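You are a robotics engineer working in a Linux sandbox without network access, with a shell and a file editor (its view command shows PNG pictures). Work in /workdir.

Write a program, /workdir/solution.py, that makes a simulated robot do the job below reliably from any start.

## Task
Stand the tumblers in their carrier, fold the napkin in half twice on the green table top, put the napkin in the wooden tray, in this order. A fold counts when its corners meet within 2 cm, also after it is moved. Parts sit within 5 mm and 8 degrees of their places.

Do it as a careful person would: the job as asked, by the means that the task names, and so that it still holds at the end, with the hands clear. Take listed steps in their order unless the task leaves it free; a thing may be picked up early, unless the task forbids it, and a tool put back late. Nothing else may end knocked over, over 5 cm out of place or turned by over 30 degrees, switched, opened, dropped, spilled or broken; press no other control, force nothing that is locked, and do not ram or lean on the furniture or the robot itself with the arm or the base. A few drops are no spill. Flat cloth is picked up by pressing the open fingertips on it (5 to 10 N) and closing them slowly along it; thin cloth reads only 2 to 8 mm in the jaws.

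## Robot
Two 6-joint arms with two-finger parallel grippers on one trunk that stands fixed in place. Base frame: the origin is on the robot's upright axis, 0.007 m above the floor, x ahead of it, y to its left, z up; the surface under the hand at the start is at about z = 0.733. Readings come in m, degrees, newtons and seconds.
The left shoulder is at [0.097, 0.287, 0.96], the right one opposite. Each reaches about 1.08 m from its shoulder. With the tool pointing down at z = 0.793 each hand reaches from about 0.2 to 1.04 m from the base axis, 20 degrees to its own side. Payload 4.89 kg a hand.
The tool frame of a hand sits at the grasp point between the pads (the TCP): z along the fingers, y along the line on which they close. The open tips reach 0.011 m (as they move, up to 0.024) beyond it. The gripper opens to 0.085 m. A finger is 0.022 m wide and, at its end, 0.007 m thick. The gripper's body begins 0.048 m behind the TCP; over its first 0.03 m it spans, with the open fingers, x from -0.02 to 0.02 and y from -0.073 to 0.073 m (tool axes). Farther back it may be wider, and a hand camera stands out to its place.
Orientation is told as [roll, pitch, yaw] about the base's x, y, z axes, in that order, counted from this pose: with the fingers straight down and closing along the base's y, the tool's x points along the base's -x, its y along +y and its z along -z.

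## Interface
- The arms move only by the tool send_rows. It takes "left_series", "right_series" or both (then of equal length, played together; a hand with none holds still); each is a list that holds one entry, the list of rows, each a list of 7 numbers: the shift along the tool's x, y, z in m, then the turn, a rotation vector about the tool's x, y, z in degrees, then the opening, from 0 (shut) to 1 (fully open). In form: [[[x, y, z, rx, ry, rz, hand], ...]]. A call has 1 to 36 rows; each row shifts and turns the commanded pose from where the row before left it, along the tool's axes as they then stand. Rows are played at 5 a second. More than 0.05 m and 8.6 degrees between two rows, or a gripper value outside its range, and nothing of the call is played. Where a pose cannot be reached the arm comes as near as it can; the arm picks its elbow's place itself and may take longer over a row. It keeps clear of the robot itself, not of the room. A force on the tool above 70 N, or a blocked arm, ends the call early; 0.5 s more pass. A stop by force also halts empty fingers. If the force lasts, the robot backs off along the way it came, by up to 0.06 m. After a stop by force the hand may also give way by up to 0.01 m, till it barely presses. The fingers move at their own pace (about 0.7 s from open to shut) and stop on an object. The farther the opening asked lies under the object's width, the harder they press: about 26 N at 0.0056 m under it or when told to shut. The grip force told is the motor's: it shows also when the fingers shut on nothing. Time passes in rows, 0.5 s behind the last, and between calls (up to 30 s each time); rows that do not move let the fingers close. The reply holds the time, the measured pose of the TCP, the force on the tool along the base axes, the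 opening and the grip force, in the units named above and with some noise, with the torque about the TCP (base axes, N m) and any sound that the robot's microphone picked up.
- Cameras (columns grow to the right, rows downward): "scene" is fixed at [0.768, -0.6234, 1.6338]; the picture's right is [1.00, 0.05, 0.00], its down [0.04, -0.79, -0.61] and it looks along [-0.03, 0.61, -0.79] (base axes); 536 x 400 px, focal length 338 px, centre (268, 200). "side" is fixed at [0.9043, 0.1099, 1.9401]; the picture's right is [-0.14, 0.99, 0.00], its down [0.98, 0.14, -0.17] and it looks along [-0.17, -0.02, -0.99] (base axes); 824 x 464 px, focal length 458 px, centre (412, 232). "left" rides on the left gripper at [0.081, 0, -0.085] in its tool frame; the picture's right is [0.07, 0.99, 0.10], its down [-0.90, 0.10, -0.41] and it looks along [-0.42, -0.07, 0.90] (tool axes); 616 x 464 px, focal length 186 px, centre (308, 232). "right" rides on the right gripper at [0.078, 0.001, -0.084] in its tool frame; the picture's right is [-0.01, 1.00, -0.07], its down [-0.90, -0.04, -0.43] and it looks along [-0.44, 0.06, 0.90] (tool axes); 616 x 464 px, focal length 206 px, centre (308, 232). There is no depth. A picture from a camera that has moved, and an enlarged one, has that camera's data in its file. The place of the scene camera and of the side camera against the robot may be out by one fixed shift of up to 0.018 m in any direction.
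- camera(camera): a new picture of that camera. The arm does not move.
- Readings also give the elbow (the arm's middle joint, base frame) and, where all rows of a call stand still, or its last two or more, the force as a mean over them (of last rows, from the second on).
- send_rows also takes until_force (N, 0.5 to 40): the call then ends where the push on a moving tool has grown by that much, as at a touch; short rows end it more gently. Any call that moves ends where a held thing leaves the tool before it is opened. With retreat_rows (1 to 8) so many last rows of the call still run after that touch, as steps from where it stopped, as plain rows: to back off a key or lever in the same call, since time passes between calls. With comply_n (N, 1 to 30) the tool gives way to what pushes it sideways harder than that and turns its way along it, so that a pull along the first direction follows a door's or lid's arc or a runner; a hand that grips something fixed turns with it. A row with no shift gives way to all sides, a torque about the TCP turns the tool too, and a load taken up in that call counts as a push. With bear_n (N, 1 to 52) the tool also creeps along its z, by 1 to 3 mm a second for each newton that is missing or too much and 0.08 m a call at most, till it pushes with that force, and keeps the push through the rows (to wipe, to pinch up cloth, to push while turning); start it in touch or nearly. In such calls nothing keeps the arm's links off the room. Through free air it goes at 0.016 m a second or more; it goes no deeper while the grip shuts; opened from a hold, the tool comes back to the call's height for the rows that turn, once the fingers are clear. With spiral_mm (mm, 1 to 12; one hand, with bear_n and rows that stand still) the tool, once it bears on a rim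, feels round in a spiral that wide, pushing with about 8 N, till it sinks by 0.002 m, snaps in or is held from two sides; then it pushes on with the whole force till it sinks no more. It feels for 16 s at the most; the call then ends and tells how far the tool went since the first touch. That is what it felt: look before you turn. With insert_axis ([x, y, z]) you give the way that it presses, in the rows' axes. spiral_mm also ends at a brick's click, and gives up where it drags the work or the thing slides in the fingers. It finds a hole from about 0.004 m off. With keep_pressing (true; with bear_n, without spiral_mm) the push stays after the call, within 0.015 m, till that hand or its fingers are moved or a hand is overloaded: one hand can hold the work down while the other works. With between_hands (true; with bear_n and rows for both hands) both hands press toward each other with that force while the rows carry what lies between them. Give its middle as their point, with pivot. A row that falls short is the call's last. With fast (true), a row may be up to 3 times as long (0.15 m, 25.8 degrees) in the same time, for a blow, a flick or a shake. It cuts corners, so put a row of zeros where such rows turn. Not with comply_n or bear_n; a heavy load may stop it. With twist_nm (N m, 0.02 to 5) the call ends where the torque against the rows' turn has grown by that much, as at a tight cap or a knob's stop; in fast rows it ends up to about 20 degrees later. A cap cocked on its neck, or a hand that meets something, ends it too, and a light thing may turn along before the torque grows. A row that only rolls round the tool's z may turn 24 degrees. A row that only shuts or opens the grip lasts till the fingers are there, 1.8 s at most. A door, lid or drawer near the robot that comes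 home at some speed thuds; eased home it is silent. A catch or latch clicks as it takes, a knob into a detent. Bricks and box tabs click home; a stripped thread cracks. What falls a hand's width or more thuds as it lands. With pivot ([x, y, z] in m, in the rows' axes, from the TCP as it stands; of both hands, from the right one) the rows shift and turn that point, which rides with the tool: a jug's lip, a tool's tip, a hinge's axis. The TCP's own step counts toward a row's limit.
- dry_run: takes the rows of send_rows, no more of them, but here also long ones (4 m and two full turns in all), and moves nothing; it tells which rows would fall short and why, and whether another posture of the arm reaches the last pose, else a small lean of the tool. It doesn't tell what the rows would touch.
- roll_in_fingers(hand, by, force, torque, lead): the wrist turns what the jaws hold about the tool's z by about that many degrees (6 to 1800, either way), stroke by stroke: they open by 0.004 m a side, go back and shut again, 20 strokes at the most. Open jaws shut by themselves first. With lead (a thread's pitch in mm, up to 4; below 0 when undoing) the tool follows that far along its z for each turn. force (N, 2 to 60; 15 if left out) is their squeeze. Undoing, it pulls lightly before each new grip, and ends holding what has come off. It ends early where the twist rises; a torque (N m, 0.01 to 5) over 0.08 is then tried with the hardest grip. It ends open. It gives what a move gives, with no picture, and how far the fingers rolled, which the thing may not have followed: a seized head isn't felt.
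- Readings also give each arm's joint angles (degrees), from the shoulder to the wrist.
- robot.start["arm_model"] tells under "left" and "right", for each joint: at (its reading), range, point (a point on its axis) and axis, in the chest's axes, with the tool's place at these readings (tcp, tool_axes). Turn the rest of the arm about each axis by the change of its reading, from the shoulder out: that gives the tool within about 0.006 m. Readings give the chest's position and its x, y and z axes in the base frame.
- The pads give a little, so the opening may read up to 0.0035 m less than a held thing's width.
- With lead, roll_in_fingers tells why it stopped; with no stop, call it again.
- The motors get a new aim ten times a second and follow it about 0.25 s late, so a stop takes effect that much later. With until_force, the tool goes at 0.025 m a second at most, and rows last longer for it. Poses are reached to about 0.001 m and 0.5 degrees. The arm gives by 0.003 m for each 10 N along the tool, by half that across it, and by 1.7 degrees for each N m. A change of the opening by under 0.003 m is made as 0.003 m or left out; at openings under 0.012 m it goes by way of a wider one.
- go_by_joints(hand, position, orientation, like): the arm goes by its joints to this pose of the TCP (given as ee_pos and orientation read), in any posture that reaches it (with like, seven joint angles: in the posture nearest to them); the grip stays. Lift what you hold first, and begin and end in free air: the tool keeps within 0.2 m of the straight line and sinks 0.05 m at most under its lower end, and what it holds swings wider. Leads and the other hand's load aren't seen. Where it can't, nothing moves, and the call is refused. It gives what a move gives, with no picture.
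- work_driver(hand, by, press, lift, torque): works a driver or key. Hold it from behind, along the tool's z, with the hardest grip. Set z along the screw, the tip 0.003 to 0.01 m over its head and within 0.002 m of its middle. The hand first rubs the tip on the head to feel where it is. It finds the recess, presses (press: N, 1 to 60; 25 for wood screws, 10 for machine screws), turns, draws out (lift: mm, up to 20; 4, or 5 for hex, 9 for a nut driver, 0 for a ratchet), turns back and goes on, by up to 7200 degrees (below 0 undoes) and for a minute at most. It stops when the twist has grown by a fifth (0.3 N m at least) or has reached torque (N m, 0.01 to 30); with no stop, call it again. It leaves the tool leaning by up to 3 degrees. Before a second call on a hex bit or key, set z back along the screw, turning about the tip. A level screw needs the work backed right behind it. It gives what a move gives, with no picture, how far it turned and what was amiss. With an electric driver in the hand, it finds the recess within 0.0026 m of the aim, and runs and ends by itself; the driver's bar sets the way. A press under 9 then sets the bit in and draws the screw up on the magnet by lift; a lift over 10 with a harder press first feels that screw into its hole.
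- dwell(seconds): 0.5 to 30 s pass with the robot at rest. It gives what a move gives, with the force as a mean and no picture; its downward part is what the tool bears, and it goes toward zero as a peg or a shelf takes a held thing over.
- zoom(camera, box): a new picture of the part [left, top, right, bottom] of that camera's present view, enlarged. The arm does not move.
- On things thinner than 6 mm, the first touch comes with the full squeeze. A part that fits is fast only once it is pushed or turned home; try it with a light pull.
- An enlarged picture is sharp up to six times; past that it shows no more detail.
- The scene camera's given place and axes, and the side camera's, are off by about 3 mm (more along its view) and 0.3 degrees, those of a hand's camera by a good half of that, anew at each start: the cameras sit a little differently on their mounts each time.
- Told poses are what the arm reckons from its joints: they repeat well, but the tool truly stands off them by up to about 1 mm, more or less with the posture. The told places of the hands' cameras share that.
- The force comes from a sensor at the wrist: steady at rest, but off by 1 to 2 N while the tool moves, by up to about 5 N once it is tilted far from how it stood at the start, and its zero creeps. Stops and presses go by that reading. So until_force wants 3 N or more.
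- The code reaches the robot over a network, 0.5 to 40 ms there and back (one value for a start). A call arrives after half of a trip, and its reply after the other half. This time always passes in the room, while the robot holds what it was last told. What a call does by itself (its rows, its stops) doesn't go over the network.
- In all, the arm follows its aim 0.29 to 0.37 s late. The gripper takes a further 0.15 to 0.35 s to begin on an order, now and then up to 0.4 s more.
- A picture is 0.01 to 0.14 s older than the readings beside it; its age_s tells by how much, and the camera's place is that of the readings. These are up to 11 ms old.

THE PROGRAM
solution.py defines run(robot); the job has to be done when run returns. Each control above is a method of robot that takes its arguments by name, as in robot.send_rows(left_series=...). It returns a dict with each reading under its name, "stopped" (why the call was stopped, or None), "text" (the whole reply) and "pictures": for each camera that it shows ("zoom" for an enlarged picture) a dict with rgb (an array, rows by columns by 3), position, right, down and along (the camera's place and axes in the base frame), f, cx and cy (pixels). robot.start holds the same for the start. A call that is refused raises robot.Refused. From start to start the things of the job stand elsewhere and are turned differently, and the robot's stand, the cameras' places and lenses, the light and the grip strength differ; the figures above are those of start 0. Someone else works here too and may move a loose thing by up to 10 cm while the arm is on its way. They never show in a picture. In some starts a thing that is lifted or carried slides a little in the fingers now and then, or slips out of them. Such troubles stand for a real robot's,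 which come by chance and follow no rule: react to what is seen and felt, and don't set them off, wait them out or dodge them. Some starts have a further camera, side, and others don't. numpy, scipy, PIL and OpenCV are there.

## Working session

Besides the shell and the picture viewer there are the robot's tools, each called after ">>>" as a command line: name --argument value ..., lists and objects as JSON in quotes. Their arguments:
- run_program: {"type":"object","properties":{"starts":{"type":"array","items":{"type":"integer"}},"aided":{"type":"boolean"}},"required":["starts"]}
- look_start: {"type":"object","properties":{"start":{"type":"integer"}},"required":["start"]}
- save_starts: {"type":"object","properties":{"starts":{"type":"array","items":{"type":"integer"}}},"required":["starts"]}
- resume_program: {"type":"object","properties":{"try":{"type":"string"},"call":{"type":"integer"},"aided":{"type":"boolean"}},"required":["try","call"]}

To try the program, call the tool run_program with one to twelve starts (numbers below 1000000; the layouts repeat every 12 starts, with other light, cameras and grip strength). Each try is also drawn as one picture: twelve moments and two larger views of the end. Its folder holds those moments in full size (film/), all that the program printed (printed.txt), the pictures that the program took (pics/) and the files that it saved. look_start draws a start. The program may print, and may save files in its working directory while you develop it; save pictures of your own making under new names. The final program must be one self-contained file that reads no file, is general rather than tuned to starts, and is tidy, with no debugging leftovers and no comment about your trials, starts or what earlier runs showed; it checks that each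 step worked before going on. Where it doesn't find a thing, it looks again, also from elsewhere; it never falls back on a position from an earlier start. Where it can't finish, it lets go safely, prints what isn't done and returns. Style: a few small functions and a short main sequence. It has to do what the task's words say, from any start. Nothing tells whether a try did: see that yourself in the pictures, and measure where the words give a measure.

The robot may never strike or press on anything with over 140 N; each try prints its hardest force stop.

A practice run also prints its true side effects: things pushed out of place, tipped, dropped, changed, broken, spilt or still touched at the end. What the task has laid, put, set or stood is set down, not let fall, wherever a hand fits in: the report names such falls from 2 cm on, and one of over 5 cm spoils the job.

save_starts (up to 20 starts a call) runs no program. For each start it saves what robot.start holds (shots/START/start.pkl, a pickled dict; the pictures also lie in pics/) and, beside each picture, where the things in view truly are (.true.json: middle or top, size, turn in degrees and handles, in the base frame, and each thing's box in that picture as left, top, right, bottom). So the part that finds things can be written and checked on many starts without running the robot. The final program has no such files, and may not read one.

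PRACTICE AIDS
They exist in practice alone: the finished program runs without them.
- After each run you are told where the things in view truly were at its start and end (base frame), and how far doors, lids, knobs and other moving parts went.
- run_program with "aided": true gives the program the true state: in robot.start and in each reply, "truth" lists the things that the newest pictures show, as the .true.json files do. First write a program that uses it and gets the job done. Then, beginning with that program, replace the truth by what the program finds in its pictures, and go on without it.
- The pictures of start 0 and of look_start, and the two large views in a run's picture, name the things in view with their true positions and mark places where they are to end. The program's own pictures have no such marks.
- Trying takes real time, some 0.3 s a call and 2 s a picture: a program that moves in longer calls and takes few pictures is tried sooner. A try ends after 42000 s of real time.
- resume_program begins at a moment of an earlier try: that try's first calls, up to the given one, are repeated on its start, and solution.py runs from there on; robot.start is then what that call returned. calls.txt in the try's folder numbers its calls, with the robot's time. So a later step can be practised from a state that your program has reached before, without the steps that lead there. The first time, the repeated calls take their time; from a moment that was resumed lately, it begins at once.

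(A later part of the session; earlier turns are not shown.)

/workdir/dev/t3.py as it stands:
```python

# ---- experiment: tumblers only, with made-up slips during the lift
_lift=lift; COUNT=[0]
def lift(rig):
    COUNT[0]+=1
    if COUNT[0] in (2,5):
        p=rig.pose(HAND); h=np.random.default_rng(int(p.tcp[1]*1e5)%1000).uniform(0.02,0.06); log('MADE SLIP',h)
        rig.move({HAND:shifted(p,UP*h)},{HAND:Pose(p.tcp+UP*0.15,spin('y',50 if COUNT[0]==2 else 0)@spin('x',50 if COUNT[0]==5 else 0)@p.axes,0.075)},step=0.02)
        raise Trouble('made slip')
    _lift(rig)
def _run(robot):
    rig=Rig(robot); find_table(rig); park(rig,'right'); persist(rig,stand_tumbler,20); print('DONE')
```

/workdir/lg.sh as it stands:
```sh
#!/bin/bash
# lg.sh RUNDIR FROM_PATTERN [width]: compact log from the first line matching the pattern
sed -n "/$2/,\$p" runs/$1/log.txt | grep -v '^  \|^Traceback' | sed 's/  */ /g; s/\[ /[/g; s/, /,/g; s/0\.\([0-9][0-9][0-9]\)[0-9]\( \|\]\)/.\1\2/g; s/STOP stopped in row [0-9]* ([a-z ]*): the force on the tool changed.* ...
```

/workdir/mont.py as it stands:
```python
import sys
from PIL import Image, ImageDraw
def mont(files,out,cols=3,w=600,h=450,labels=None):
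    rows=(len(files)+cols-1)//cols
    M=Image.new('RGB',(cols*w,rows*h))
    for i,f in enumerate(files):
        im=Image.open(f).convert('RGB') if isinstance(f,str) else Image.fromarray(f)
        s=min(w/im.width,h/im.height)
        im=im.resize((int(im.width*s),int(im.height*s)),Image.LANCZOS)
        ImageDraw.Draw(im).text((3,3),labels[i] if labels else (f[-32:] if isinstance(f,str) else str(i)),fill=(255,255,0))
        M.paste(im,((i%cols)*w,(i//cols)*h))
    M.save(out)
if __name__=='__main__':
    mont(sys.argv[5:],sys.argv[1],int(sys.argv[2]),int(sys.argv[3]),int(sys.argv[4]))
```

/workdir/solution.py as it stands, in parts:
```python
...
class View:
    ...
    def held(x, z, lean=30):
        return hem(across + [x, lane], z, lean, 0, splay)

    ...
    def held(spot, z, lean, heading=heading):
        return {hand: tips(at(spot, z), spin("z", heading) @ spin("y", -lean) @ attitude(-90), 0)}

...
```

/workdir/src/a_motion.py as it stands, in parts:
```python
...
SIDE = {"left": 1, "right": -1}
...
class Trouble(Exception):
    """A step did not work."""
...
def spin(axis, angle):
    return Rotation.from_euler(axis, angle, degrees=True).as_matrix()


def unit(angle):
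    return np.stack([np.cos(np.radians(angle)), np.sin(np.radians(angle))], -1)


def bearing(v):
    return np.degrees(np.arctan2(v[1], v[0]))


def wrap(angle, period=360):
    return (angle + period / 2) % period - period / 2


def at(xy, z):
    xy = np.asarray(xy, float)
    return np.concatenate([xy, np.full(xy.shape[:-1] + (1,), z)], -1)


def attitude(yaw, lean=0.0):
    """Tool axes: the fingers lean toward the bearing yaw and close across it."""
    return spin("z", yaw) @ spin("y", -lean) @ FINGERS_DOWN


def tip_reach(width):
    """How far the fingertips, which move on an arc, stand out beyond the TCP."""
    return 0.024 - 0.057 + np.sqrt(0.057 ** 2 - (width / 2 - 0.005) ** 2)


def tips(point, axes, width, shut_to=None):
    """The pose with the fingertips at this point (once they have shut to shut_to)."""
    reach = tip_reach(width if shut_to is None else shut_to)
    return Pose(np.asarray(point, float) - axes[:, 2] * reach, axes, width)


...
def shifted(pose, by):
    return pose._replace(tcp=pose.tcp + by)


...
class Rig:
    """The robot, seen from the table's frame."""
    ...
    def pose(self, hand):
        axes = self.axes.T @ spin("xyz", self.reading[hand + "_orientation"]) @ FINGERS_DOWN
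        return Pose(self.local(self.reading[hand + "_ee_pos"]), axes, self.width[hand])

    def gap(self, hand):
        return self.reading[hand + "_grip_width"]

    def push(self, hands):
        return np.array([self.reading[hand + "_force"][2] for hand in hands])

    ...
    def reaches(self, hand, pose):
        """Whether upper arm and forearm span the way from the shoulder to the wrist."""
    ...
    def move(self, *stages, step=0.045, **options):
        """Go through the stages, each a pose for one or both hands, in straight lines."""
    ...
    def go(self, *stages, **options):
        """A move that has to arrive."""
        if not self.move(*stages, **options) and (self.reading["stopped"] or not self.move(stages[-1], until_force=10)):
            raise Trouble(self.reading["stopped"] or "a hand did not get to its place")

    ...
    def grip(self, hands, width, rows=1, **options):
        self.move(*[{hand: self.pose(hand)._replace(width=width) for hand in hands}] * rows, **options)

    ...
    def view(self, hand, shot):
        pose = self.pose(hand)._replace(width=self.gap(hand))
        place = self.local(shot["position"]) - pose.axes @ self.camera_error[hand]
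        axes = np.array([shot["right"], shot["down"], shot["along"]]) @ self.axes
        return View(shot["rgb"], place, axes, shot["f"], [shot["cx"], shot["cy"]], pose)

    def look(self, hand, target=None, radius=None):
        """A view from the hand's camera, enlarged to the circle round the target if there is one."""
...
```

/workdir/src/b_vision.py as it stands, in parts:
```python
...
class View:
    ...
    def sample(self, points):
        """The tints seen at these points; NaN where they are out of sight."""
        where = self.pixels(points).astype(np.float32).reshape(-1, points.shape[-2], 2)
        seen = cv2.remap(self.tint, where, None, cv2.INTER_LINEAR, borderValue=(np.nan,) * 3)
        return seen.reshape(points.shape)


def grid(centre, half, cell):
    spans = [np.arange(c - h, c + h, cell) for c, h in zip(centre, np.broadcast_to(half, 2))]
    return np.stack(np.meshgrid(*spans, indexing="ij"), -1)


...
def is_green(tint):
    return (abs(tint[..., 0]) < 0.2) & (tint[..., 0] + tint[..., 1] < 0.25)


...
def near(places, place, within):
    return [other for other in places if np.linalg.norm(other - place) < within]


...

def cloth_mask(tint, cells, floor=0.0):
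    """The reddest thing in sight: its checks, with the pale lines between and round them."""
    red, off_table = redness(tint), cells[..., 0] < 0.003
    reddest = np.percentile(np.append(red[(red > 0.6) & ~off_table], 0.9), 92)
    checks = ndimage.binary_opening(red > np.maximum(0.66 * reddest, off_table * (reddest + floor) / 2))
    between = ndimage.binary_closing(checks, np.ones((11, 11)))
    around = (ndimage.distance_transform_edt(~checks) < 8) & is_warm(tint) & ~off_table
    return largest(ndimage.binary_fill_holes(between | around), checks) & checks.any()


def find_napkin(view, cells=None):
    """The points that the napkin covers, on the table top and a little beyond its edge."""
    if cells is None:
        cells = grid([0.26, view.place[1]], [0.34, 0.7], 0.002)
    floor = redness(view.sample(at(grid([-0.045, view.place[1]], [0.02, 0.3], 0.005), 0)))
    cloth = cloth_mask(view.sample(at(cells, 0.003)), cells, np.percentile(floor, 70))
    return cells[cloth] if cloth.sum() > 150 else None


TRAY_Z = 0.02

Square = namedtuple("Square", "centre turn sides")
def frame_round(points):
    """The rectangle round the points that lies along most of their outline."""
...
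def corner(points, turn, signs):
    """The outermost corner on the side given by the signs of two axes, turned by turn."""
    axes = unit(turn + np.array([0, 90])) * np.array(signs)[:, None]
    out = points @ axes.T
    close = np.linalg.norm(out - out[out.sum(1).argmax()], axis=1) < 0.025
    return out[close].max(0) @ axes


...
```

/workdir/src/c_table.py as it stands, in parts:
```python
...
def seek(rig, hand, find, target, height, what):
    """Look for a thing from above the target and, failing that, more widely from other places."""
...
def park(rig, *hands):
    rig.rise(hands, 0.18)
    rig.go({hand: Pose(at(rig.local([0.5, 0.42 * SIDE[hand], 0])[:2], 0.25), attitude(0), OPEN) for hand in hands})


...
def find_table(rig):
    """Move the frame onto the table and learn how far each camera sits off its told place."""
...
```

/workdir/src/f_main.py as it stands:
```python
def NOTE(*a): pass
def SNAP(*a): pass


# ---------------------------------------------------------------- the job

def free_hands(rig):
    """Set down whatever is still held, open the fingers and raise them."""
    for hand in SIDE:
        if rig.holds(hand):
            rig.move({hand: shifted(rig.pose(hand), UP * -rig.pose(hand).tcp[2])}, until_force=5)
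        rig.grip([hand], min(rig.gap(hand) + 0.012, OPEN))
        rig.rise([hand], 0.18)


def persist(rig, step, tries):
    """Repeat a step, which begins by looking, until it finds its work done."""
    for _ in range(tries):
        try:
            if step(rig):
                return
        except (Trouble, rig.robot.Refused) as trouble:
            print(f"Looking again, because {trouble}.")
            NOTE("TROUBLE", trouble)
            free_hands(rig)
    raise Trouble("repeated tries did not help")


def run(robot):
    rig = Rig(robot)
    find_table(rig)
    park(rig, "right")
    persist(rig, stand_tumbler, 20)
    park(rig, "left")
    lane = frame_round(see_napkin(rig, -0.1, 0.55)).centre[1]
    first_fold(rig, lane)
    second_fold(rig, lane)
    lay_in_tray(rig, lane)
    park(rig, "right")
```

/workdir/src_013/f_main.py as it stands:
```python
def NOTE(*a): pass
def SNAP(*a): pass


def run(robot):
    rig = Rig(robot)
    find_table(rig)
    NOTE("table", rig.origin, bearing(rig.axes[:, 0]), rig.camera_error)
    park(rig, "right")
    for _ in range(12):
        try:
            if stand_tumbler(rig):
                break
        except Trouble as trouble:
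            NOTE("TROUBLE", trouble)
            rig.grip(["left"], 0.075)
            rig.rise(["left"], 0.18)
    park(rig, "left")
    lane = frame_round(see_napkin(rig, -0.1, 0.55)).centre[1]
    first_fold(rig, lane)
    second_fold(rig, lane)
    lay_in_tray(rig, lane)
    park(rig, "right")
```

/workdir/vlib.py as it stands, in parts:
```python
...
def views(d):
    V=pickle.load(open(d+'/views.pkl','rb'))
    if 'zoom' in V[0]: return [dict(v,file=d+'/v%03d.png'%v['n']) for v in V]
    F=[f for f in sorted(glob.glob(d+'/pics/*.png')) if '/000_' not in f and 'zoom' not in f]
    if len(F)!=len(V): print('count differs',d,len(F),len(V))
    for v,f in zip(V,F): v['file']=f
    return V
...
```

View /workdir/v/a.png

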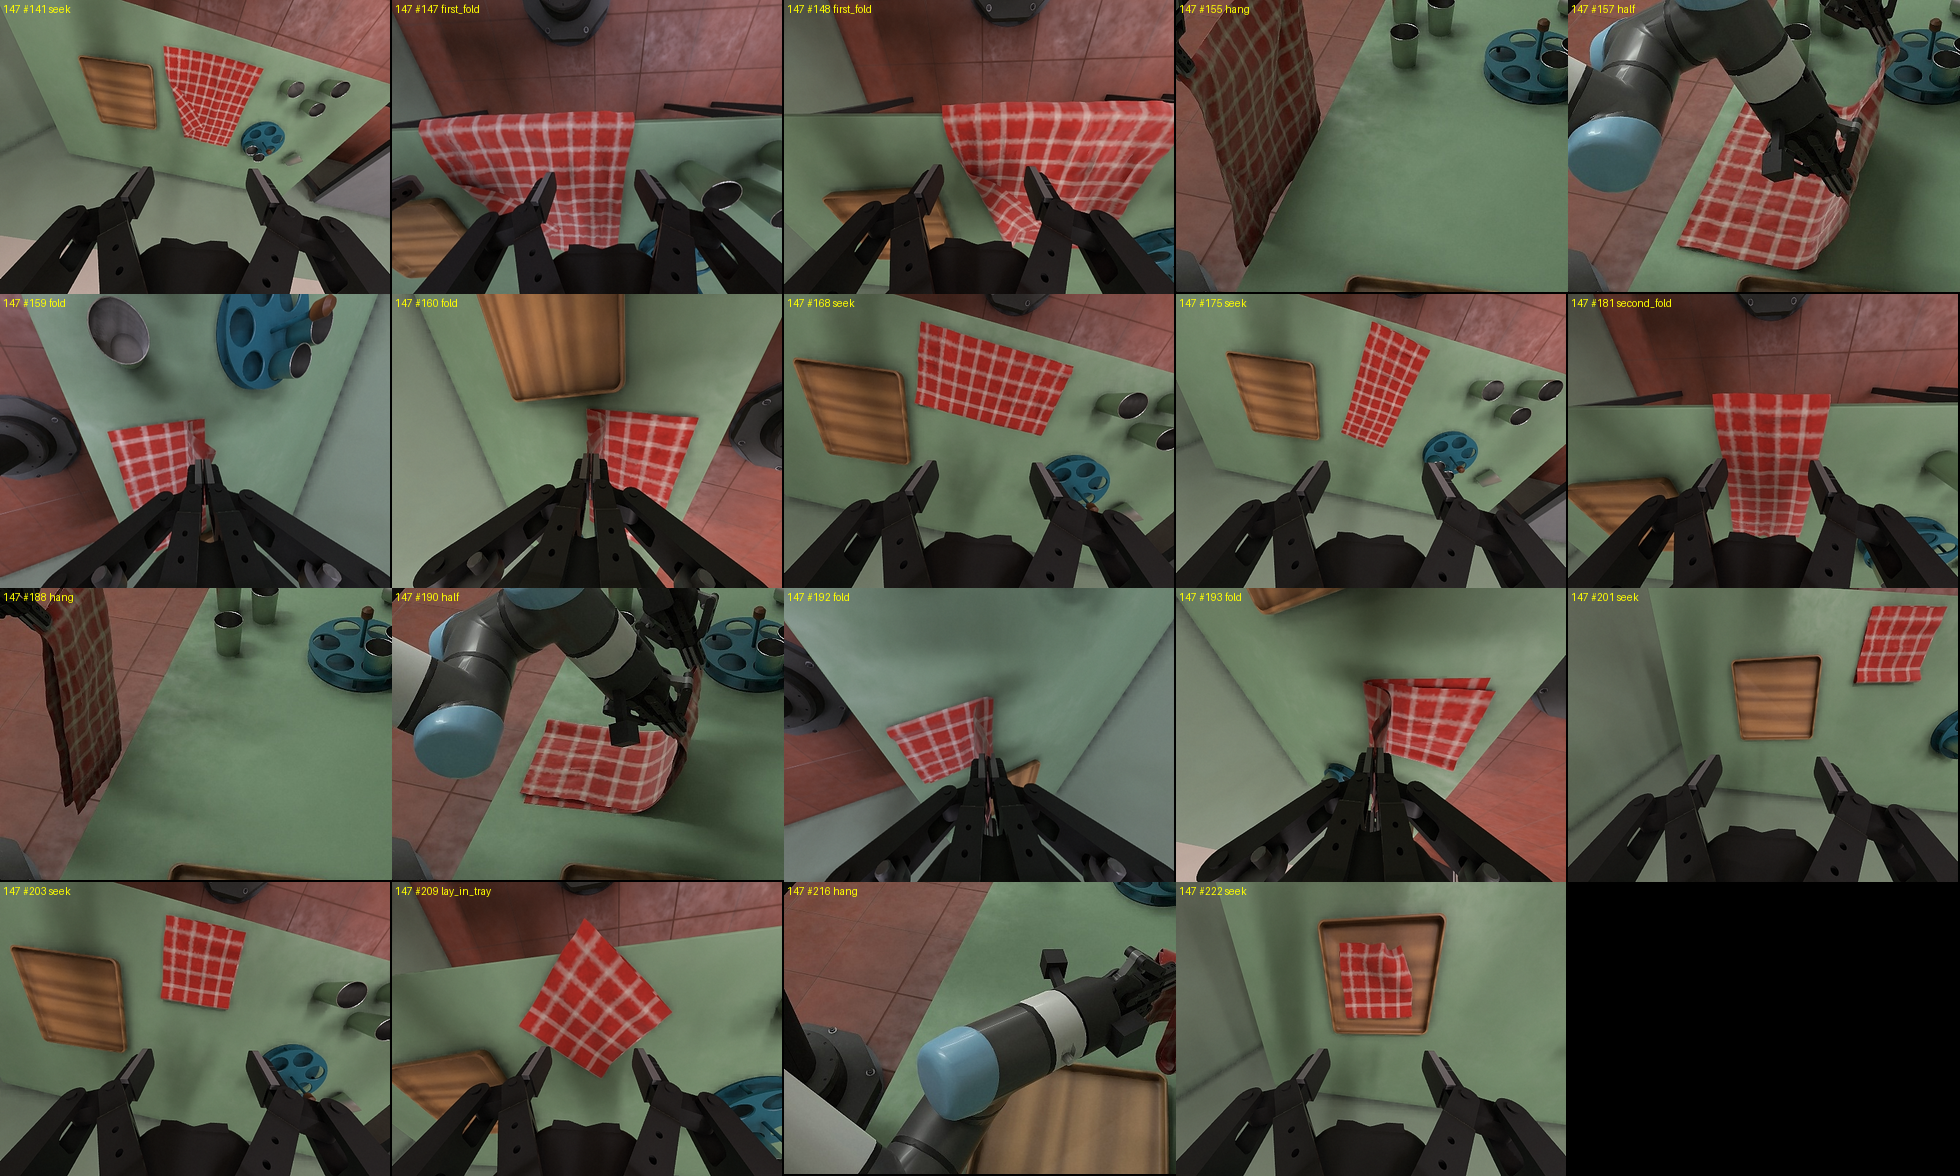

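```bash
cd /workdir && python3 - <<'EOF'
p='src/b_vision.py'; s=open(p).read()
s=s.replace('def cloth_mask(tint, cells, floor=0.0):','def cloth_mask(tint, cells, floor=0.0, fringe=8):').replace('(ndimage.distance_transform_edt(~checks) < 8)','(ndimage.distance_transform_edt(~checks) < fringe)')
s=s.replace('def find_napkin(view, cells=None):','def find_napkin(view, cells=None, fringe=8):').replace('cells, np.percentile(floor, 70))','cells, np.percentile(floor, 70), fringe)')
s=s.replace('TRAY_Z = 0.02\n','''def find_lane(view):
    """The y, as near the robot's middle as may be, at which there is room to turn the napkin."""
    cells = grid([0.19, view.place[1]], [0.13, 0.6], 0.002)
    tint = view.sample(at(cells, 0.003))
    clear = (is_green(tint) | ndimage.binary_dilation(cloth_mask(tint, cells), iterations=2)).mean(0) > 0.9
    room = ndimage.distance_transform_edt(np.pad(clear, 1))[1:-1] * 0.002
    return cells[0, np.argmax(np.minimum(room, 0.215) - 0.01 * abs(cells[0, :, 1])), 1] if room.max() > 0.16 else None


TRAY_Z = 0.02
''')
open(p,'w').write(s)
p='src/f_main.py'; s=open(p).read()
s=s.replace("def persist(rig, step, tries):","def persist(rig, tries, step, *known):").replace("if step(rig):","if step(rig, *known):")
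s=s[:s.index('def run(')]+'''def do_napkin(rig):
    lane = seek(rig, "right", find_lane, [0.22, 0], 0.6, "napkin")
    side = frame_round(see_napkin(rig, lane, 0.58)).sides.max()
    NOTE("lane", lane, side)
    persist(rig, 8, fold_napkin, lane, side)
    turn_corners_near(rig, lane)
    persist(rig, 5, put_in_tray, lane)


def run(robot):
    rig = Rig(robot)
    find_table(rig)
    park(rig, "right")
    persist(rig, 20, stand_tumbler)
    park(rig, "left")
    do_napkin(rig)
    park(rig, "right")


'''
open(p,'w').write(s)
EOF
cat > src/e_napkin.py <<'EOF'
# ---------------------------------------------------------------- the napkin

OVERHANG, STAND_OFF, INSET = 0.024, 0.005, 0.019
BITE = OVERHANG - STAND_OFF


def see_napkin(rig, lane, height=0.5):
    return seek(rig, "right", find_napkin, [0.42 * height, lane], height, "napkin")


def slide(rig, cloth, presses, centre, *steps):
    """Press open fingers on the cloth and move it; each step is its centre's place and its turn."""
    def poses(place, turn, z):
        return {hand: tips(at(place, z) + spin("z", turn) @ at(spot - centre, 0), attitude(yaw + turn), 0.076)
                for hand, (spot, yaw) in presses.items()}

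    rig.go(poses(centre, 0, 0.14), poses(centre, 0, 0.035))
    tint = rig.look("right").sample(at(cloth[None, ::7], 0.003))
    if is_green(tint).sum() > 0.1 * np.isfinite(tint[..., 0]).sum():
        raise Trouble("the napkin is no longer where it was")
    free = rig.push(presses)
    rig.move(poses(centre, 0, 0.004), until_force=4)
    for _ in range(5):
        rig.grip(presses, 0.076, rows=3, bear_n=5)
        if min(rig.push(presses) - free) > 2.5:
            break
    z = np.mean([rig.pose(hand).tcp[2] for hand in presses]) - tip_reach(0.076)
    path, last = [], np.array([*centre, 0])
    for place, turn in steps:
        path += list(np.linspace(last, [*place, turn], 2 + int(abs(turn - last[2]) / 7))[1:])
        last = path[-1]
    rig.move(*[poses(point[:2], point[2], z) for point in path], step=0.015, bear_n=5)
    rig.rise(presses, 0.12)


def bring_to_edge(rig, cloth, lane):
    """Slide the cloth until its near edge stands out over the table's; returns the y of its two corners."""
    turn = frame_round(cloth).turn
    left, right = (corner(cloth, turn, [-1, side]) for side in (1, -1))
    middle, width, turn = (left + right) / 2, np.linalg.norm(left - right), bearing(left - right) - 90
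    spread = {"left": width / 2 - 0.07, "right": 0.07 - width / 2} if width > 0.3 else {"right": 0}
    presses = {hand: (middle + 0.055 * unit(turn) + across * unit(turn + 90), turn) for hand, across in spread.items()}
    slide(rig, cloth, presses, middle, ([-OVERHANG, lane], -turn))
    seen = [find_napkin(rig.look(hand)) for hand in presses]
    if any(cloth is None for cloth in seen):
        raise Trouble("the napkin is not at the table's edge")
    corners = np.array([corner(seen[0], 0, [-1, 1]), corner(seen[-1], 0, [-1, -1])])
    NOTE("seen", corners.round(4).tolist())
    if abs(corners - [[-0.02, lane + width / 2], [-0.02, lane - width / 2]]).max() > 0.012:
        raise Trouble("the napkin did not follow the fingers")
    return corners[:, 1]


def pinch(point, yaw, lean, width=0.0, splay=0.0, heading=0.0):
    """A pose with one finger over the other and the lower one's tip at this point."""
    slope = spin("z", heading) @ spin("y", -lean)
    return tips(point + slope[:, 0] * width / 2, slope @ spin("x", splay) @ attitude(yaw), width)


def hem(xs, ys, z, lean, width=0.0):
    """Both hands side by side on the cloth's edge; their wrists spread where that is short."""
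    splay = 15 if ys[0] - ys[1] < 0.22 else 0
    return {hand: pinch(np.array([x, y, z]), -90 * side, lean, width, -side * splay)
            for (hand, side), x, y in zip(SIDE.items(), np.broadcast_to(xs, 2), ys)}


def check_hold(rig, hands):
    NOTE("gaps", [rig.gap(hand) for hand in hands])
    if not all(rig.gap(hand) > 0.0003 for hand in hands):
        raise Trouble("the napkin is not between the fingers")


def take_overhang(rig, held):
    """Scoop up what stands out over the table's edge and shut on it; held(x, z, width) gives the poses."""
    rig.go(held(-0.035, 0.12, 0.046), held(-0.035, -0.024, 0.046))
    rig.go(held(-STAND_OFF, -0.024, 0.046), held(-STAND_OFF, 0.001, 0.046), step=0.01)
    rig.go(held(-STAND_OFF, 0.001, 0.02), step=0.01)
    shut = held(-STAND_OFF, 0.002, 0)
    rig.go(shut, shut, shut, step=0.01)
    rig.go(held(-STAND_OFF, 0.02, 0))
    check_hold(rig, shut)


def let_go(rig, hands, heading):
    """Open a little and draw the fingers off the cloth's edge toward the heading, laying it flat."""
    rig.grip(hands, 0.01, rows=2)
    rig.move({hand: shifted(rig.pose(hand), at(0.04 * unit(heading), 0.005)) for hand in hands}, step=0.008)
    rig.rise(hands, 0.12)


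def lay_over(rig, ys, length, way):
    """Lay the raised half on the lying one, which ends ahead (way 1) or toward the robot (way -1)."""
    check_hold(rig, SIDE)
    ends = []
    for (hand, side), y in zip(SIDE.items(), ys):
        cloth = find_napkin(rig.look(hand), grid([0.12 + 0.07 * way, y], [0.07, 0.08], 0.002))
        if cloth is None:
            raise Trouble("the napkin's lower half is not to be seen")
        ends.append(corner(cloth, 0, [way, side]))
    NOTE("ends", ends)
    ends, half = np.array(ends), length / 2 - BITE
    creases, shift = ends[:, 0] - way * length / 2, ends[:, 1].mean() - ys.mean()

    def arc(angle, lean):
        rise, run = unit(angle)
        return hem(creases + way * half * run, ys + shift * run, 0.01 + (half - 0.015) * abs(rise) ** 1.3, -way * lean * run)

    lean = next((lean for lean in range(55, 0, -5) if all(rig.reaches(*item) for item in arc(90, lean).items())), 0)
    NOTE("lean", lean)
    rig.go(*[arc(angle, lean) for angle in range(30, 91, 10)], step=0.015)
    SNAP("half", ys.mean())
    let_go(rig, SIDE, 90 - 90 * way)
    park(rig, "left")


def first_fold(rig, ys, length):
    """Lift the napkin so that it hangs smooth, draw its far edge up onto the table and lay the near edge on it."""
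    hang, half, crease = length - BITE, length / 2 - BITE, 0.03 + length / 2
    take_overhang(rig, lambda x, z, width: hem(x, ys, z, 55, width))
    way = [(0.03, 0.09, 45), (0.06, 0.25, 30), (0.02, hang + 0.03, 30), (-0.06, hang + 0.03, 30), (-0.06, hang - 0.07, 30)]
    rig.go(*[hem(x, ys, z, lean) for x, z, lean in way], step=0.025)
    rig.go(hem(crease + 0.057, ys, half, 30), step=0.02)
    rig.go(hem(crease, ys, half - 0.005, 30), hem(crease - 0.4 * half, ys, 0.85 * half, 22), step=0.015)
    lay_over(rig, ys, length, -1)


def second_fold(rig, ys, length):
    """Raise the strip's near half, drawing the other within reach, and lay it over."""
    half = length / 2 - BITE
    take_overhang(rig, lambda x, z, width: hem(x, ys, z, 55, width))
    rig.go(hem(-0.06, ys, 0.72 * half, 35), hem(0.03, ys, 0.88 * half, 10), step=0.015)
    SNAP("hang", ys.mean())
    lay_over(rig, ys, length, 1)


def fold_napkin(rig, lane, side):
    """Take the napkin one stage further; true once it is folded twice."""
    cloth = see_napkin(rig, lane)
    shape = frame_round(cloth)
    NOTE("shape", shape, len(cloth) * 4e-6 / shape.sides.prod())
    deep, wide = shape.sides > side / 2 + 0.015
    if deep:
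        ys = bring_to_edge(rig, cloth, lane) + [-INSET, INSET]
        (first_fold if wide else second_fold)(rig, ys, side - 0.005)
    elif wide:
        middle = [side / 2 + 0.015, lane]
        slide(rig, cloth, {"right": (shape.centre, shape.turn)}, shape.centre, (middle, 0), (middle, 95 - shape.turn))
    return not (deep or wide)


def turn_corners_near(rig, lane):
    """Turn the folded napkin so that its four free corners point at the robot."""
    cloth = see_napkin(rig, lane, 0.35)
    square = frame_round(cloth)
    slide(rig, cloth, {"right": (square.centre, 90)}, square.centre, ([0.14, lane], 0), ([0.14, lane], -138 - square.turn))


def carry_to_tray(rig, lane, tray):
    """Take the napkin by its four free corners and lay it down along the tray's diagonal."""
    cloth = see_napkin(rig, lane, 0.35)
    square = frame_round(cloth)
    tip = min((corner(cloth, square.turn, [-1, side]) - square.centre for side in (1, -1)), key=lambda tip: tip[0])
    half, bite, turn = np.linalg.norm(tip), 0.031, wrap(180 - bearing(tip))
    slide(rig, cloth, {"right": (square.centre, -turn)}, square.centre, ([half - bite - STAND_OFF, lane], turn))
    heading, hang = wrap(tray.turn + 25, 90) + 20, 2 * half - bite

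    def here(x, z, width=0.0, lean=55):
        return {"right": pinch(np.array([x, lane, z]), -90, lean, width)}

    def there(along, z, lean):
        return {"right": pinch(at(tray.centre + along * unit(heading), z), -90, lean, heading=heading)}

    take_overhang(rig, here)
    rig.go(here(0.04, 0.1, lean=70), here(0.12, hang + 0.05, lean=80), there(half + 0.02, hang + 0.04, 80), step=0.02)
    SNAP("carry", tray.centre[1], tray.centre[0])
    rig.go(there(half + 0.02, hang, 80), there(half - 0.06, hang - 0.035, 80),
           there(bite - half + 0.015, 0.06, 60), there(bite - half, 0.02, 45), step=0.015)
    let_go(rig, ["right"], heading + 180)


def put_in_tray(rig, lane):
    """Take the napkin to the tray, or straighten it there; true once it lies inside."""
    tray = seek(rig, "right", find_tray, [0.27, lane - 0.37], 0.45, "tray")
    NOTE("tray", tray)
    cloth = find_napkin(rig.look("right"), fringe=0)
    square = None if cloth is None else frame_round(cloth)
    NOTE("end", square)
    if square is None or not near([square.centre], tray.centre, 0.15):
        return carry_to_tray(rig, lane, tray)
    if near([square.centre], tray.centre, 0.012) and abs(wrap(tray.turn - square.turn, 90)) < 8:
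        return True
    slide(rig, cloth, {"right": (square.centre, 0)}, square.centre, (tray.centre, wrap(tray.turn - square.turn, 90)))


EOF
cat > dev/n1.py <<'EOF'

# ---- experiment: napkin only
def _run(robot):
    rig=Rig(robot); find_table(rig); park(rig,'left'); do_napkin(rig); print('DONE')
EOF
sed -i 's/persist(rig,stand_tumbler,20)/persist(rig,20,stand_tumbler)/' dev/t3.py; ./build.sh dev/n1.py; cat nap.py
```

```text
# nap.py RUNPREFIX [cols w h] : montage of napkin-stage pictures, one block per start
import sys
from vlib import *
from mont import mont
cols=int(sys.argv[2]) if len(sys.argv)>2 else 8
only=sys.argv[3].split(',') if len(sys.argv)>3 else None
fs=[];lab=[]
for d in sorted(glob.glob('runs/%s*'%sys.argv[1])):
    V=views(d); n0=min([v['n'] for v in V if 'napkin' in v['who'][0] or 'fold' in v['who'][0]]+[9999])
    L=[(v['n'],v['file'],v['who'][-1]) for v in V if v['n']>n0]+[(int(f.split('/d')[-1][:3]),f,f[:-4].split('_')[-1]) for f in glob.glob(d+'/d*.jpg')]
    L=[x for x in sorted(L) if not only or x[2] in only]
    fs+=[x[1] for x in L]+[np.zeros((3,4,3),np.uint8)]*(-len(L)%cols); lab+=['%s #%d %s'%(d[-3:],x[0],x[2]) for x in L]+['']*(-len(L)%cols)
mont(fs,'v/a.png',cols,1960//cols,1470//cols,lab)
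```

>>> run_program --starts '[147,156,163,149,164]' --aided true

```text
start 147: the program ran to its end; ended at 132 s after 92 calls; force stops 0; side effects: none; picture: runs/016_start147/film.png
truly, at the start (base frame, m): tumbler carrier middle [0.892, 0.333, 0.792], turned -178.0 degrees; steel tea tumbler middle [0.654, 0.296, 0.77], turned 33.0 degrees; steel tea tumbler middle [0.694, 0.414, 0.77], turned -177.0 degrees; steel tea tumbler middle [0.617, 0.432, 0.77], turned -35.0 degrees; steel tea tumbler middle [0.721, 0.251, 0.77], turned -113.0 degrees; steel tea tumbler middle [0.736, 0.344, 0.77], turned -83.0 degrees; steel tea tumbler middle [0.818, 0.57, 0.77], turned 51.0 degrees; napkin middle [0.802, 0.025, 0.739], its own corners [[0.624, 0.186, 0.736], [0.647, -0.171, 0.739], [0.9, 0.051, 0.738], [0.981, 0.191, 0.736]], 83% lying open; green table top top [0.925, 0.015, 0.736], turned -89.0 degrees; tea tray top [0.859, -0.317, 0.741], turned -82.0 degrees
truly, at the end (base frame, m): tumbler carrier middle [0.892, 0.333, 0.792], turned -178.0 degrees; steel tea tumbler middle [0.654, 0.296, 0.77], turned 33.0 degrees; steel tea tumbler middle [0.694, 0.414, 0.77], turned -177.0 degrees; steel tea tumbler middle [0.617, 0.432, 0.77], turned -35.0 degrees; steel tea tumbler middle [0.721, 0.251, 0.77], turned -113.0 degrees; steel tea tumbler middle [0.736, 0.344, 0.77], turned -83.0 degrees; steel tea tumbler middle [0.818, 0.57, 0.77], turned 51.0 degrees; napkin middle [0.711, 0.022, 0.739], its own corners [[0.806, -0.061, 0.736], [0.786, -0.062, 0.737], [0.789, -0.057, 0.736], [0.801, -0.06, 0.743]], 26% lying open; green table top top [0.925, 0.015, 0.736], turned -89.0 degrees; tea tray top [0.859, -0.317, 0.741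], turned -82.0 degrees; wooden tray middle [0.859, -0.317, 0.747], turned -82.0 degrees
Looking again, because a hand did not get to its place.
ERR Trouble('a hand did not get to its place')

start 156: the program ran to its end; ended at 139 s after 93 calls; force stops 0; side effects: none; picture: runs/016_start156/film.png
truly, at the start (base frame, m): tumbler carrier middle [0.947, 0.45, 0.79], turned -45.0 degrees; steel tea tumbler middle [0.661, 0.309, 0.767], turned -81.0 degrees; steel tea tumbler middle [0.639, 0.391, 0.767], turned -85.0 degrees; steel tea tumbler middle [0.693, 0.631, 0.767], turned -56.0 degrees; steel tea tumbler middle [0.759, 0.311, 0.767], turned -90.0 degrees; steel tea tumbler middle [0.645, 0.514, 0.767], turned -174.0 degrees; steel tea tumbler middle [0.777, 0.533, 0.767], turned -83.0 degrees; napkin middle [0.823, 0.071, 0.734], its own corners [[0.645, 0.248, 0.733], [0.644, -0.104, 0.733], [1.001, -0.105, 0.733], [1.002, 0.247, 0.733]], 100% lying open; green table top top [0.938, 0.091, 0.733], turned -90.0 degrees; tea tray top [0.808, -0.297, 0.738], turned -103.0 degrees
truly, at the end (base frame, m): tumbler carrier middle [0.947, 0.45, 0.79], turned -45.0 degrees; steel tea tumbler middle [0.661, 0.309, 0.767], turned -81.0 degrees; steel tea tumbler middle [0.639, 0.391, 0.767], turned -85.0 degrees; steel tea tumbler middle [0.693, 0.631, 0.767], turned -56.0 degrees; steel tea tumbler middle [0.759, 0.311, 0.767], turned -90.0 degrees; steel tea tumbler middle [0.645, 0.514, 0.767], turned -174.0 degrees; steel tea tumbler middle [0.777, 0.533, 0.767], turned -83.0 degrees; napkin middle [0.729, 0.061, 0.736], its own corners [[0.818, -0.017, 0.74], [0.806, -0.023, 0.734], [0.807, -0.022, 0.733], [0.816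, -0.019, 0.741]], 27% lying open; green table top top [0.938, 0.091, 0.733], turned -90.0 degrees; tea tray top [0.808, -0.297, 0.738], turned -103.0 degrees; wooden tray middle [0.808, -0.297, 0.744], turned -103.0 degrees
Looking again, because a hand did not get to its place.
ERR Trouble('a hand did not get to its place')

start 163: the program ran to its end; ended at 130 s after 91 calls; force stops 0; side effects: none; picture: runs/016_start163/film.png
truly, at the start (base frame, m): tumbler carrier middle [0.942, 0.331, 0.792], turned 148.0 degrees; steel tea tumbler middle [0.672, 0.128, 0.768], turned -131.0 degrees; steel tea tumbler middle [0.719, 0.492, 0.768], turned 36.0 degrees; steel tea tumbler middle [0.669, 0.22, 0.768], turned -150.0 degrees; steel tea tumbler middle [0.791, 0.148, 0.768], turned -135.0 degrees; steel tea tumbler middle [0.737, 0.361, 0.768], turned 99.0 degrees; steel tea tumbler middle [0.926, 0.158, 0.768], turned 81.0 degrees; napkin middle [0.855, -0.132, 0.732], its own corners [[0.686, 0.052, 0.732], [0.668, -0.299, 0.732], [1.025, -0.317, 0.732], [1.042, 0.036, 0.732]], 99% lying open; green table top top [0.953, -0.121, 0.731], turned -93.0 degrees; tea tray top [0.878, -0.514, 0.736], turned -53.0 degrees
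truly, at the end (base frame, m): tumbler carrier middle [0.942, 0.331, 0.792], turned 148.0 degrees; steel tea tumbler middle [0.672, 0.128, 0.768], turned -131.0 degrees; steel tea tumbler middle [0.719, 0.492, 0.768], turned 36.0 degrees; steel tea tumbler middle [0.669, 0.22, 0.768], turned -150.0 degrees; steel tea tumbler middle [0.791, 0.148, 0.768], turned -135.0 degrees; steel tea tumbler middle [0.737, 0.361, 0.768], turned 99.0 degrees; steel tea tumbler middle [0.926, 0.158, 0.768], turned 81.0 degrees; napkin middle [0.75, -0.094, 0.736], its own corners [[0.839, -0.196, 0.732], [0.813, -0.19, 0.733], [0.8, -0.188, 0.732], [0.85, -0.165, 0.733]], 29% lying open; green table top top [0.953, -0.121, 0.731], turned -93.0 degrees; tea tray top [0.878, -0.514, 0.736], turned -53.0 degrees; wooden tray middle [0.878, -0.514, 0.743], turned -53.0 degrees
Looking again, because a hand did not get to its place.
ERR Trouble('a hand did not get to its place')

start 149: the program ran to its end; ended at 131 s after 92 calls; force stops 0; side effects: none; picture: runs/016_start149/film.png
truly, at the start (base frame, m): tumbler carrier middle [0.938, 0.168, 0.794], turned -67.0 degrees; steel tea tumbler middle [0.669, 0.13, 0.772], turned 163.0 degrees; steel tea tumbler middle [0.694, 0.471, 0.772], turned 13.0 degrees; steel tea tumbler middle [0.697, 0.291, 0.772], turned -92.0 degrees; steel tea tumbler middle [0.91, 0.381, 0.772], turned -127.0 degrees; steel tea tumbler middle [0.766, 0.174, 0.772], turned -95.0 degrees; steel tea tumbler middle [0.814, 0.369, 0.772], turned -83.0 degrees; napkin middle [0.791, -0.124, 0.741], its own corners [[0.645, 0.073, 0.739], [0.604, -0.278, 0.739], [0.959, -0.312, 0.746], [0.845, 0.016, 0.742]], 86% lying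 open; green table top top [0.92, -0.137, 0.738], turned -97.0 degrees; tea tray top [0.837, -0.527, 0.743], turned -74.0 degrees
truly, at the end (base frame, m): tumbler carrier middle [0.938, 0.168, 0.794], turned -67.0 degrees; steel tea tumbler middle [0.669, 0.13, 0.772], turned 163.0 degrees; steel tea tumbler middle [0.694, 0.471, 0.772], turned 13.0 degrees; steel tea tumbler middle [0.697, 0.291, 0.772], turned -92.0 degrees; steel tea tumbler middle [0.91, 0.381, 0.772], turned -127.0 degrees; steel tea tumbler middle [0.766, 0.174, 0.772], turned -95.0 degrees; steel tea tumbler middle [0.814, 0.369, 0.772], turned -83.0 degrees; napkin middle [0.72, -0.111, 0.741], its own corners [[0.815, -0.204, 0.739], [0.778, -0.204, 0.74], [0.779, -0.201, 0.739], [0.812, -0.203, 0.74]], 28% lying open; green table top top [0.92, -0.137, 0.738], turned -97.0 degrees; tea tray top [0.837, -0.527, 0.743], turned -74.0 degrees; wooden tray middle [0.837, -0.527, 0.749], turned -74.0 degrees
Looking again, because a hand did not get to its place.
ERR Trouble('a hand did not get to its place')

start 164: the program ran to its end; ended at 134 s after 94 calls; force stops 0; side effects: none; picture: runs/016_start164/film.png
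truly, at the start (base frame, m): tumbler carrier middle [0.942, 0.376, 0.793], turned 86.0 degrees; steel tea tumbler middle [0.692, 0.306, 0.77], turned -13.0 degrees; steel tea tumbler middle [0.774, 0.495, 0.77], turned -135.0 degrees; steel tea tumbler middle [0.652, 0.426, 0.77], turned 81.0 degrees; steel tea tumbler middle [0.77, 0.232, 0.77], turned -125.0 degrees; steel tea tumbler middle [0.777, 0.334, 0.77], turned 173.0 degrees; steel tea tumbler middle [0.783, 0.413, 0.77], turned -83.0 degrees; napkin middle [0.883, 0.004, 0.737], its own corners [[0.692, 0.165, 0.737], [0.718, -0.186, 0.737], [1.075, -0.159, 0.737], [1.047, 0.193, 0.737]], 100% lying open; green table top top [1.003, 0.013, 0.736], turned -86.0 degrees; tea tray top [0.904, -0.365, 0.741], turned -116.0 degrees
truly, at the end (base frame, m): tumbler carrier middle [0.942, 0.376, 0.793], turned 86.0 degrees; steel tea tumbler middle [0.692, 0.306, 0.77], turned -13.0 degrees; steel tea tumbler middle [0.774, 0.495, 0.77], turned -135.0 degrees; steel tea tumbler middle [0.652, 0.426, 0.77], turned 81.0 degrees; steel tea tumbler middle [0.77, 0.232, 0.77], turned -125.0 degrees; steel tea tumbler middle [0.777, 0.334, 0.77], turned 173.0 degrees; steel tea tumbler middle [0.783, 0.413, 0.77], turned -83.0 degrees; napkin middle [0.798, 0.016, 0.739], its own corners [[0.904, -0.058, 0.737], [0.868, -0.064, 0.737], [0.869, -0.06, 0.737], [0.904, -0.057, 0.746]], 29% lying open; green table top top [1.003, 0.013, 0.736], turned -86.0 degrees; tea tray top [0.904, -0.365, 0.741], turned -116.0 degrees; wooden tray middle [0.904, -0.365, 0.747], turned -116.0 degrees
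Looking again, because a hand did not get to its place.
ERR Trouble('a hand did not get to its place')
```

```bash
cd /workdir; ./lg.sh 016_start149 "NOTE lane" 300 | grep "NOTE\|SNAP\|STOP\|\['\|LOOK right.*\(lay_over\|see_napkin\)" | sed 's/LOOK right [a-z_]* //' | uniq -f1| cut -c1-250; ./lg.sh 016_start163 "NOTE lane" 300 | grep "NOTE\|SNAP\|STOP\|\['\|LOOK right.*\(lay_over\|see_napkin\)" | sed 's/LOOK right [a-z_]* //' | uniq -f1| cut -c1-250
```

```text
NOTE lane -0.08697326088603008 0.3580576923989237
#26 see_napkin seek NAP [[61,81,1],[61,-273,1],[417,-265,8],[266,47,4]]
NOTE shape Square(centre=([0.2381,-0.094 ]),turn=(0.5),sides=([0.357 ,.352])) 0.8662950245185713
NOTE seen [[-0.024,0.087],[-0.024,-.264]]
NOTE gaps [0.0016,.001]
#46 first_fold lay_over NAP [[137,89,150],[136,-264,152],[37,-266,1],[39,85,6]]
NOTE ends [([0.042,0.088]),([0.038 ,-.265])]
NOTE lean 55
#48 SNAP half NAP [[47,89,20],[42,-264,21],[38,-266,1],[40,85,6]]
#55 see_napkin seek NAP [[27,90,2],[26,-266,2],[28,-265,1],[28,86,1]]
NOTE shape Square(centre=([0.1166,-.087]),turn=(-0.25),sides=([0.1797,0.358 ])) 0.9879853057751675
#64 see_napkin seek NAP [[17,-178,2],[372,-173,2],[372,-172,1],[21,-178,1]]
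NOTE shape Square(centre=([0.1948,-.085]),turn=(0.5),sides=([0.3551,.180])) 0.9836417724792496
NOTE seen [[-0.024,-.000],[-0.026,-.176]]
NOTE gaps [0.0019,.001]
#79 SNAP hang NAP [[27,-177,159],[225,-179,2],[226,-176,1],[27,-176,156]]
NOTE gaps [0.0019,.001]
#81 second_fold lay_over NAP [[27,-177,159],[225,-179,2],[226,-176,1],[27,-176,155]]
NOTE ends [([0.226 ,.000]),([0.226 ,-.177])]
NOTE lean 15
#83 SNAP half NAP [[214,-177,33],[219,-179,1],[220,-177,1],[212,-176,30]]
#85 t124.0 second_fold/lay_over/let_go l [.248 -.013 .035] F[-1.7,-0.2,-1.0] w.009 r [.253 -.165 .037] F[0.8,-1.5,0.4] w.009 ['left hand out of reach,approached as far as the arm can: row 6 (row 6: joint 3 at its end (1 is at the shoulder); short by 
#86 t125.0 lay_over/let_go/rise l [.246 -.012 .077] F[-1.4,0.3,-1.1] w.009 r [.253 -.165 .120] F[1.7,-2.4,-0.1] w.009 ['left hand out of reach,approached as far as the arm can: row 2 (row 2: joint 3 at its end (1 is at the shoulder); short by 0.043 m
#87 t125.8 lay_over/let_go/rise l [.245 -.012 .088] F[-1.8,0.1,-0.7] w.009 r [.253 -.165 0.12 ] F[1.4,-2.1,-0.7] w.009 ['left hand out of reach,approached as far as the arm can: row 1 (row 1: joint 3 at its end (1 is at the shoulder); short by 0.032 
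#88 t126.8 lay_over/let_go/rise {'until_force': 10} l [.244 -.011 .098] F[-1.4,0.3,-1.1] w.009 r [.252 -.164 .119] F[1.6,-2.1,-0.7] w.009 ['left hand out of reach,approached as far as the arm can: row 1 (row 1: joint 3 at its end (1 is at the shoulde
NOTE TROUBLE a hand did not get to its place
#90 t128.8 persist/free_hands/rise l [.243 -.011 .118] F[-1.4,0.4,-0.7] w.022 ['left hand out of reach,approached as far as the arm can: row 1 (row 1: joint 3 at its end (1 is at the shoulder); short by 0.021 m and 0.0 degrees)']
#91 t129.6 persist/free_hands/rise l [.242 -0.011 0.129 ] F[-1.1,0.3,-0.9] w.022 ['left hand out of reach,approached as far as the arm can: row 1 (row 1: joint 3 at its end (1 is at the shoulder); short by 0.021 m and 0.0 degrees)']
#92 t130.5 persist/free_hands/rise {'until_force': 10} l [.240 -.010 .136] F[-1.1,0.3,-1.2] w.022 ['left hand out of reach,approached as far as the arm can: row 1 (row 1: joint 3 at its end (1 is at the shoulder); short by 0.017 m and 0.0 degrees)']
NOTE lane -0.09197023976111252 0.36657945749959503
#26 see_napkin seek NAP [[81,54,1],[85,-298,1],[442,-294,1],[438,59,1]]
NOTE shape Square(centre=([0.2662,-.119]),turn=(0.25),sides=([0.368 ,.356])) 0.9698331728096178
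NOTE seen [[-0.026,.082],[-0.024,-.268]]
NOTE gaps [0.0016,.001]
#45 first_fold lay_over NAP [[139,83,156],[138,-269,153],[29,-258,2],[48,95,2]]
NOTE ends [([0.048 ,.089]),([0.028 ,-.277])]
NOTE lean 55
#47 SNAP half NAP [[52,82,21],[33,-271,21],[30,-258,1],[42,91,2]]
#54 see_napkin seek NAP [[6,77,1],[29,-273,2],[30,-259,1],[34,93,2]]
NOTE shape Square(centre=([0.1089,-.087]),turn=(2.75),sides=([0.1867,.367])) 0.9493095183156203
#63 see_napkin seek NAP [[31,-196,1],[385,-169,2],[372,-168,1],[17,-167,2]]
NOTE shape Square(centre=([0.2 ,-.093]),turn=(2.75),sides=([0.3702,.187])) 0.9483881223175158
NOTE seen [[-0.028,-.008],[-0.026,-.184]]
NOTE gaps [0.0024,0.002]
#78 SNAP hang NAP [[26,-185,162],[223,-181,2],[210,-179,1],[22,-152,174]]
NOTE gaps [0.0024,0.002]
#80 second_fold lay_over NAP [[26,-185,162],[223,-181,2],[210,-179,1],[22,-152,174]]
NOTE ends [([0.23 ,-.007]),([0.226 ,-.181])]
NOTE lean 15
#82 SNAP half NAP [[213,-185,31],[222,-180,3],[210,-179,0],[214,-150,44]]
#84 t123.8 second_fold/lay_over/let_go l [.234 -.018 .034] F[0.3,0.5,0.0] w.010 r [.240 -.170 .035] F[1.7,-0.5,-0.6] w.010 ['left hand out of reach,approached as far as the arm can: row 4 (row 4: joint 3 at its end (1 is at the shoulder); short by 0.
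#85 t124.8 lay_over/let_go/rise l [.233 -.018 .076] F[0.1,0.3,0.1] w.010 r [.240 -.170 .120] F[1.8,-0.5,-0.9] w.009 ['left hand out of reach,approached as far as the arm can: row 2 (row 2: joint 3 at its end (1 is at the shoulder); short by 0.043 m a
#86 t125.6 lay_over/let_go/rise l [.231 -.017 .098] F[0.4,-0.2,-0.1] w.010 r [0.24 -.170 .119] F[1.5,-0.7,0.2] w.009 ['left hand out of reach,approached as far as the arm can: row 1 (row 1: joint 3 at its end (1 is at the shoulder); short by 0.022 m 
#87 t126.4 lay_over/let_go/rise {'until_force': 10} l [.230 -.016 .103] F[0.1,-0.1,-0.8] w.010 r [.241 -.170 .119] F[1.9,-0.9,0.2] w.009 ['left hand out of reach,approached as far as the arm can: row 1 (row 1: joint 3 at its end (1 is at the shoulder
NOTE TROUBLE a hand did not get to its place
#89 t128.4 persist/free_hands/rise l [.229 -.016 .122] F[0.4,0.5,-0.2] w.022 ['left hand out of reach,approached as far as the arm can: row 1 (row 1: joint 3 at its end (1 is at the shoulder); short by 0.019 m and 0.0 degrees)']
#90 t129.2 persist/free_hands/rise l [.228 -.015 .141] F[0.7,-0.5,0.5] w.022 ['left hand out of reach,approached as far as the arm can: row 1 (row 1: joint 3 at its end (1 is at the shoulder); short by 0.01 m and 0.0 degrees)']
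#91 t130.1 persist/free_hands/rise {'until_force': 10} l [.227 -.015 .150] F[0.5,0.0,-0.2] w.022 ['left hand out of reach,approached as far as the arm can: row 1 (row 1: joint 3 at its end (1 is at the shoulder); short by 0.03 m and 1.0 degrees)']
```

```bash
cd /workdir && cat > nap.py <<'EOF'
# nap.py RUNPREFIX [cols] [tags] : montage of napkin-stage pictures, one block per start
import sys
from vlib import *
from mont import mont
cols=int(sys.argv[2]) if len(sys.argv)>2 else 8
only=sys.argv[3].split(',') if len(sys.argv)>3 else None
fs=[];lab=[]
for d in sorted(sum([glob.glob('runs/%s*'%p) for p in sys.argv[1].split(',')],[])):
    V=views(d); n0=min([v['n'] for v in V if 'napkin' in str(v['who']) or 'fold' in str(v['who'])]+[9999])
    V=[v for v,w in zip(V,V[1:]+[dict(zoom=False)]) if not w['zoom']]
    L=[(v['n'],v['file'],[w for w in v['who'] if w!='seek'][-1]) for v in V if v['n']>n0]+[(int(f.split('/d')[-1][:3]),f,f[:-4].split('_')[-1]) for f in glob.glob(d+'/d*.jpg')]
    L=[x for x in sorted(L) if not only or x[2] in only or str(x[0]) in only]
    pad=(-len(L)%cols) if len(sys.argv)<5 else 0
    fs+=[x[1] for x in L]+[np.zeros((3,4,3),np.uint8)]*pad; lab+=['%s #%d %s'%(d[-3:],x[0],x[2]) for x in L]+['']*pad
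mont(fs,'v/a.png',cols,1800//cols,1350//cols,lab)
EOF
cat > ng.sh <<'EOF'
#!/bin/bash
# ng.sh RUNDIR [pattern] [width]: napkin events
./lg.sh $1 "${2:-NOTE lane}" 300 | grep "NOTE\|SNAP\|STOP\|\['\|LOOK right.*\(lay_over\|see_napkin\|put_in_tray\)" | sed 's/LOOK right [a-z_]* //; s/Square(centre=//g' | uniq -f1| cut -c1-${3:-150}
EOF
chmod +x ng.sh; python3 nap.py 016_start163 4 see_napkin,lay_over,hang,half,bring_to_edge
```

```text
(no output)
```

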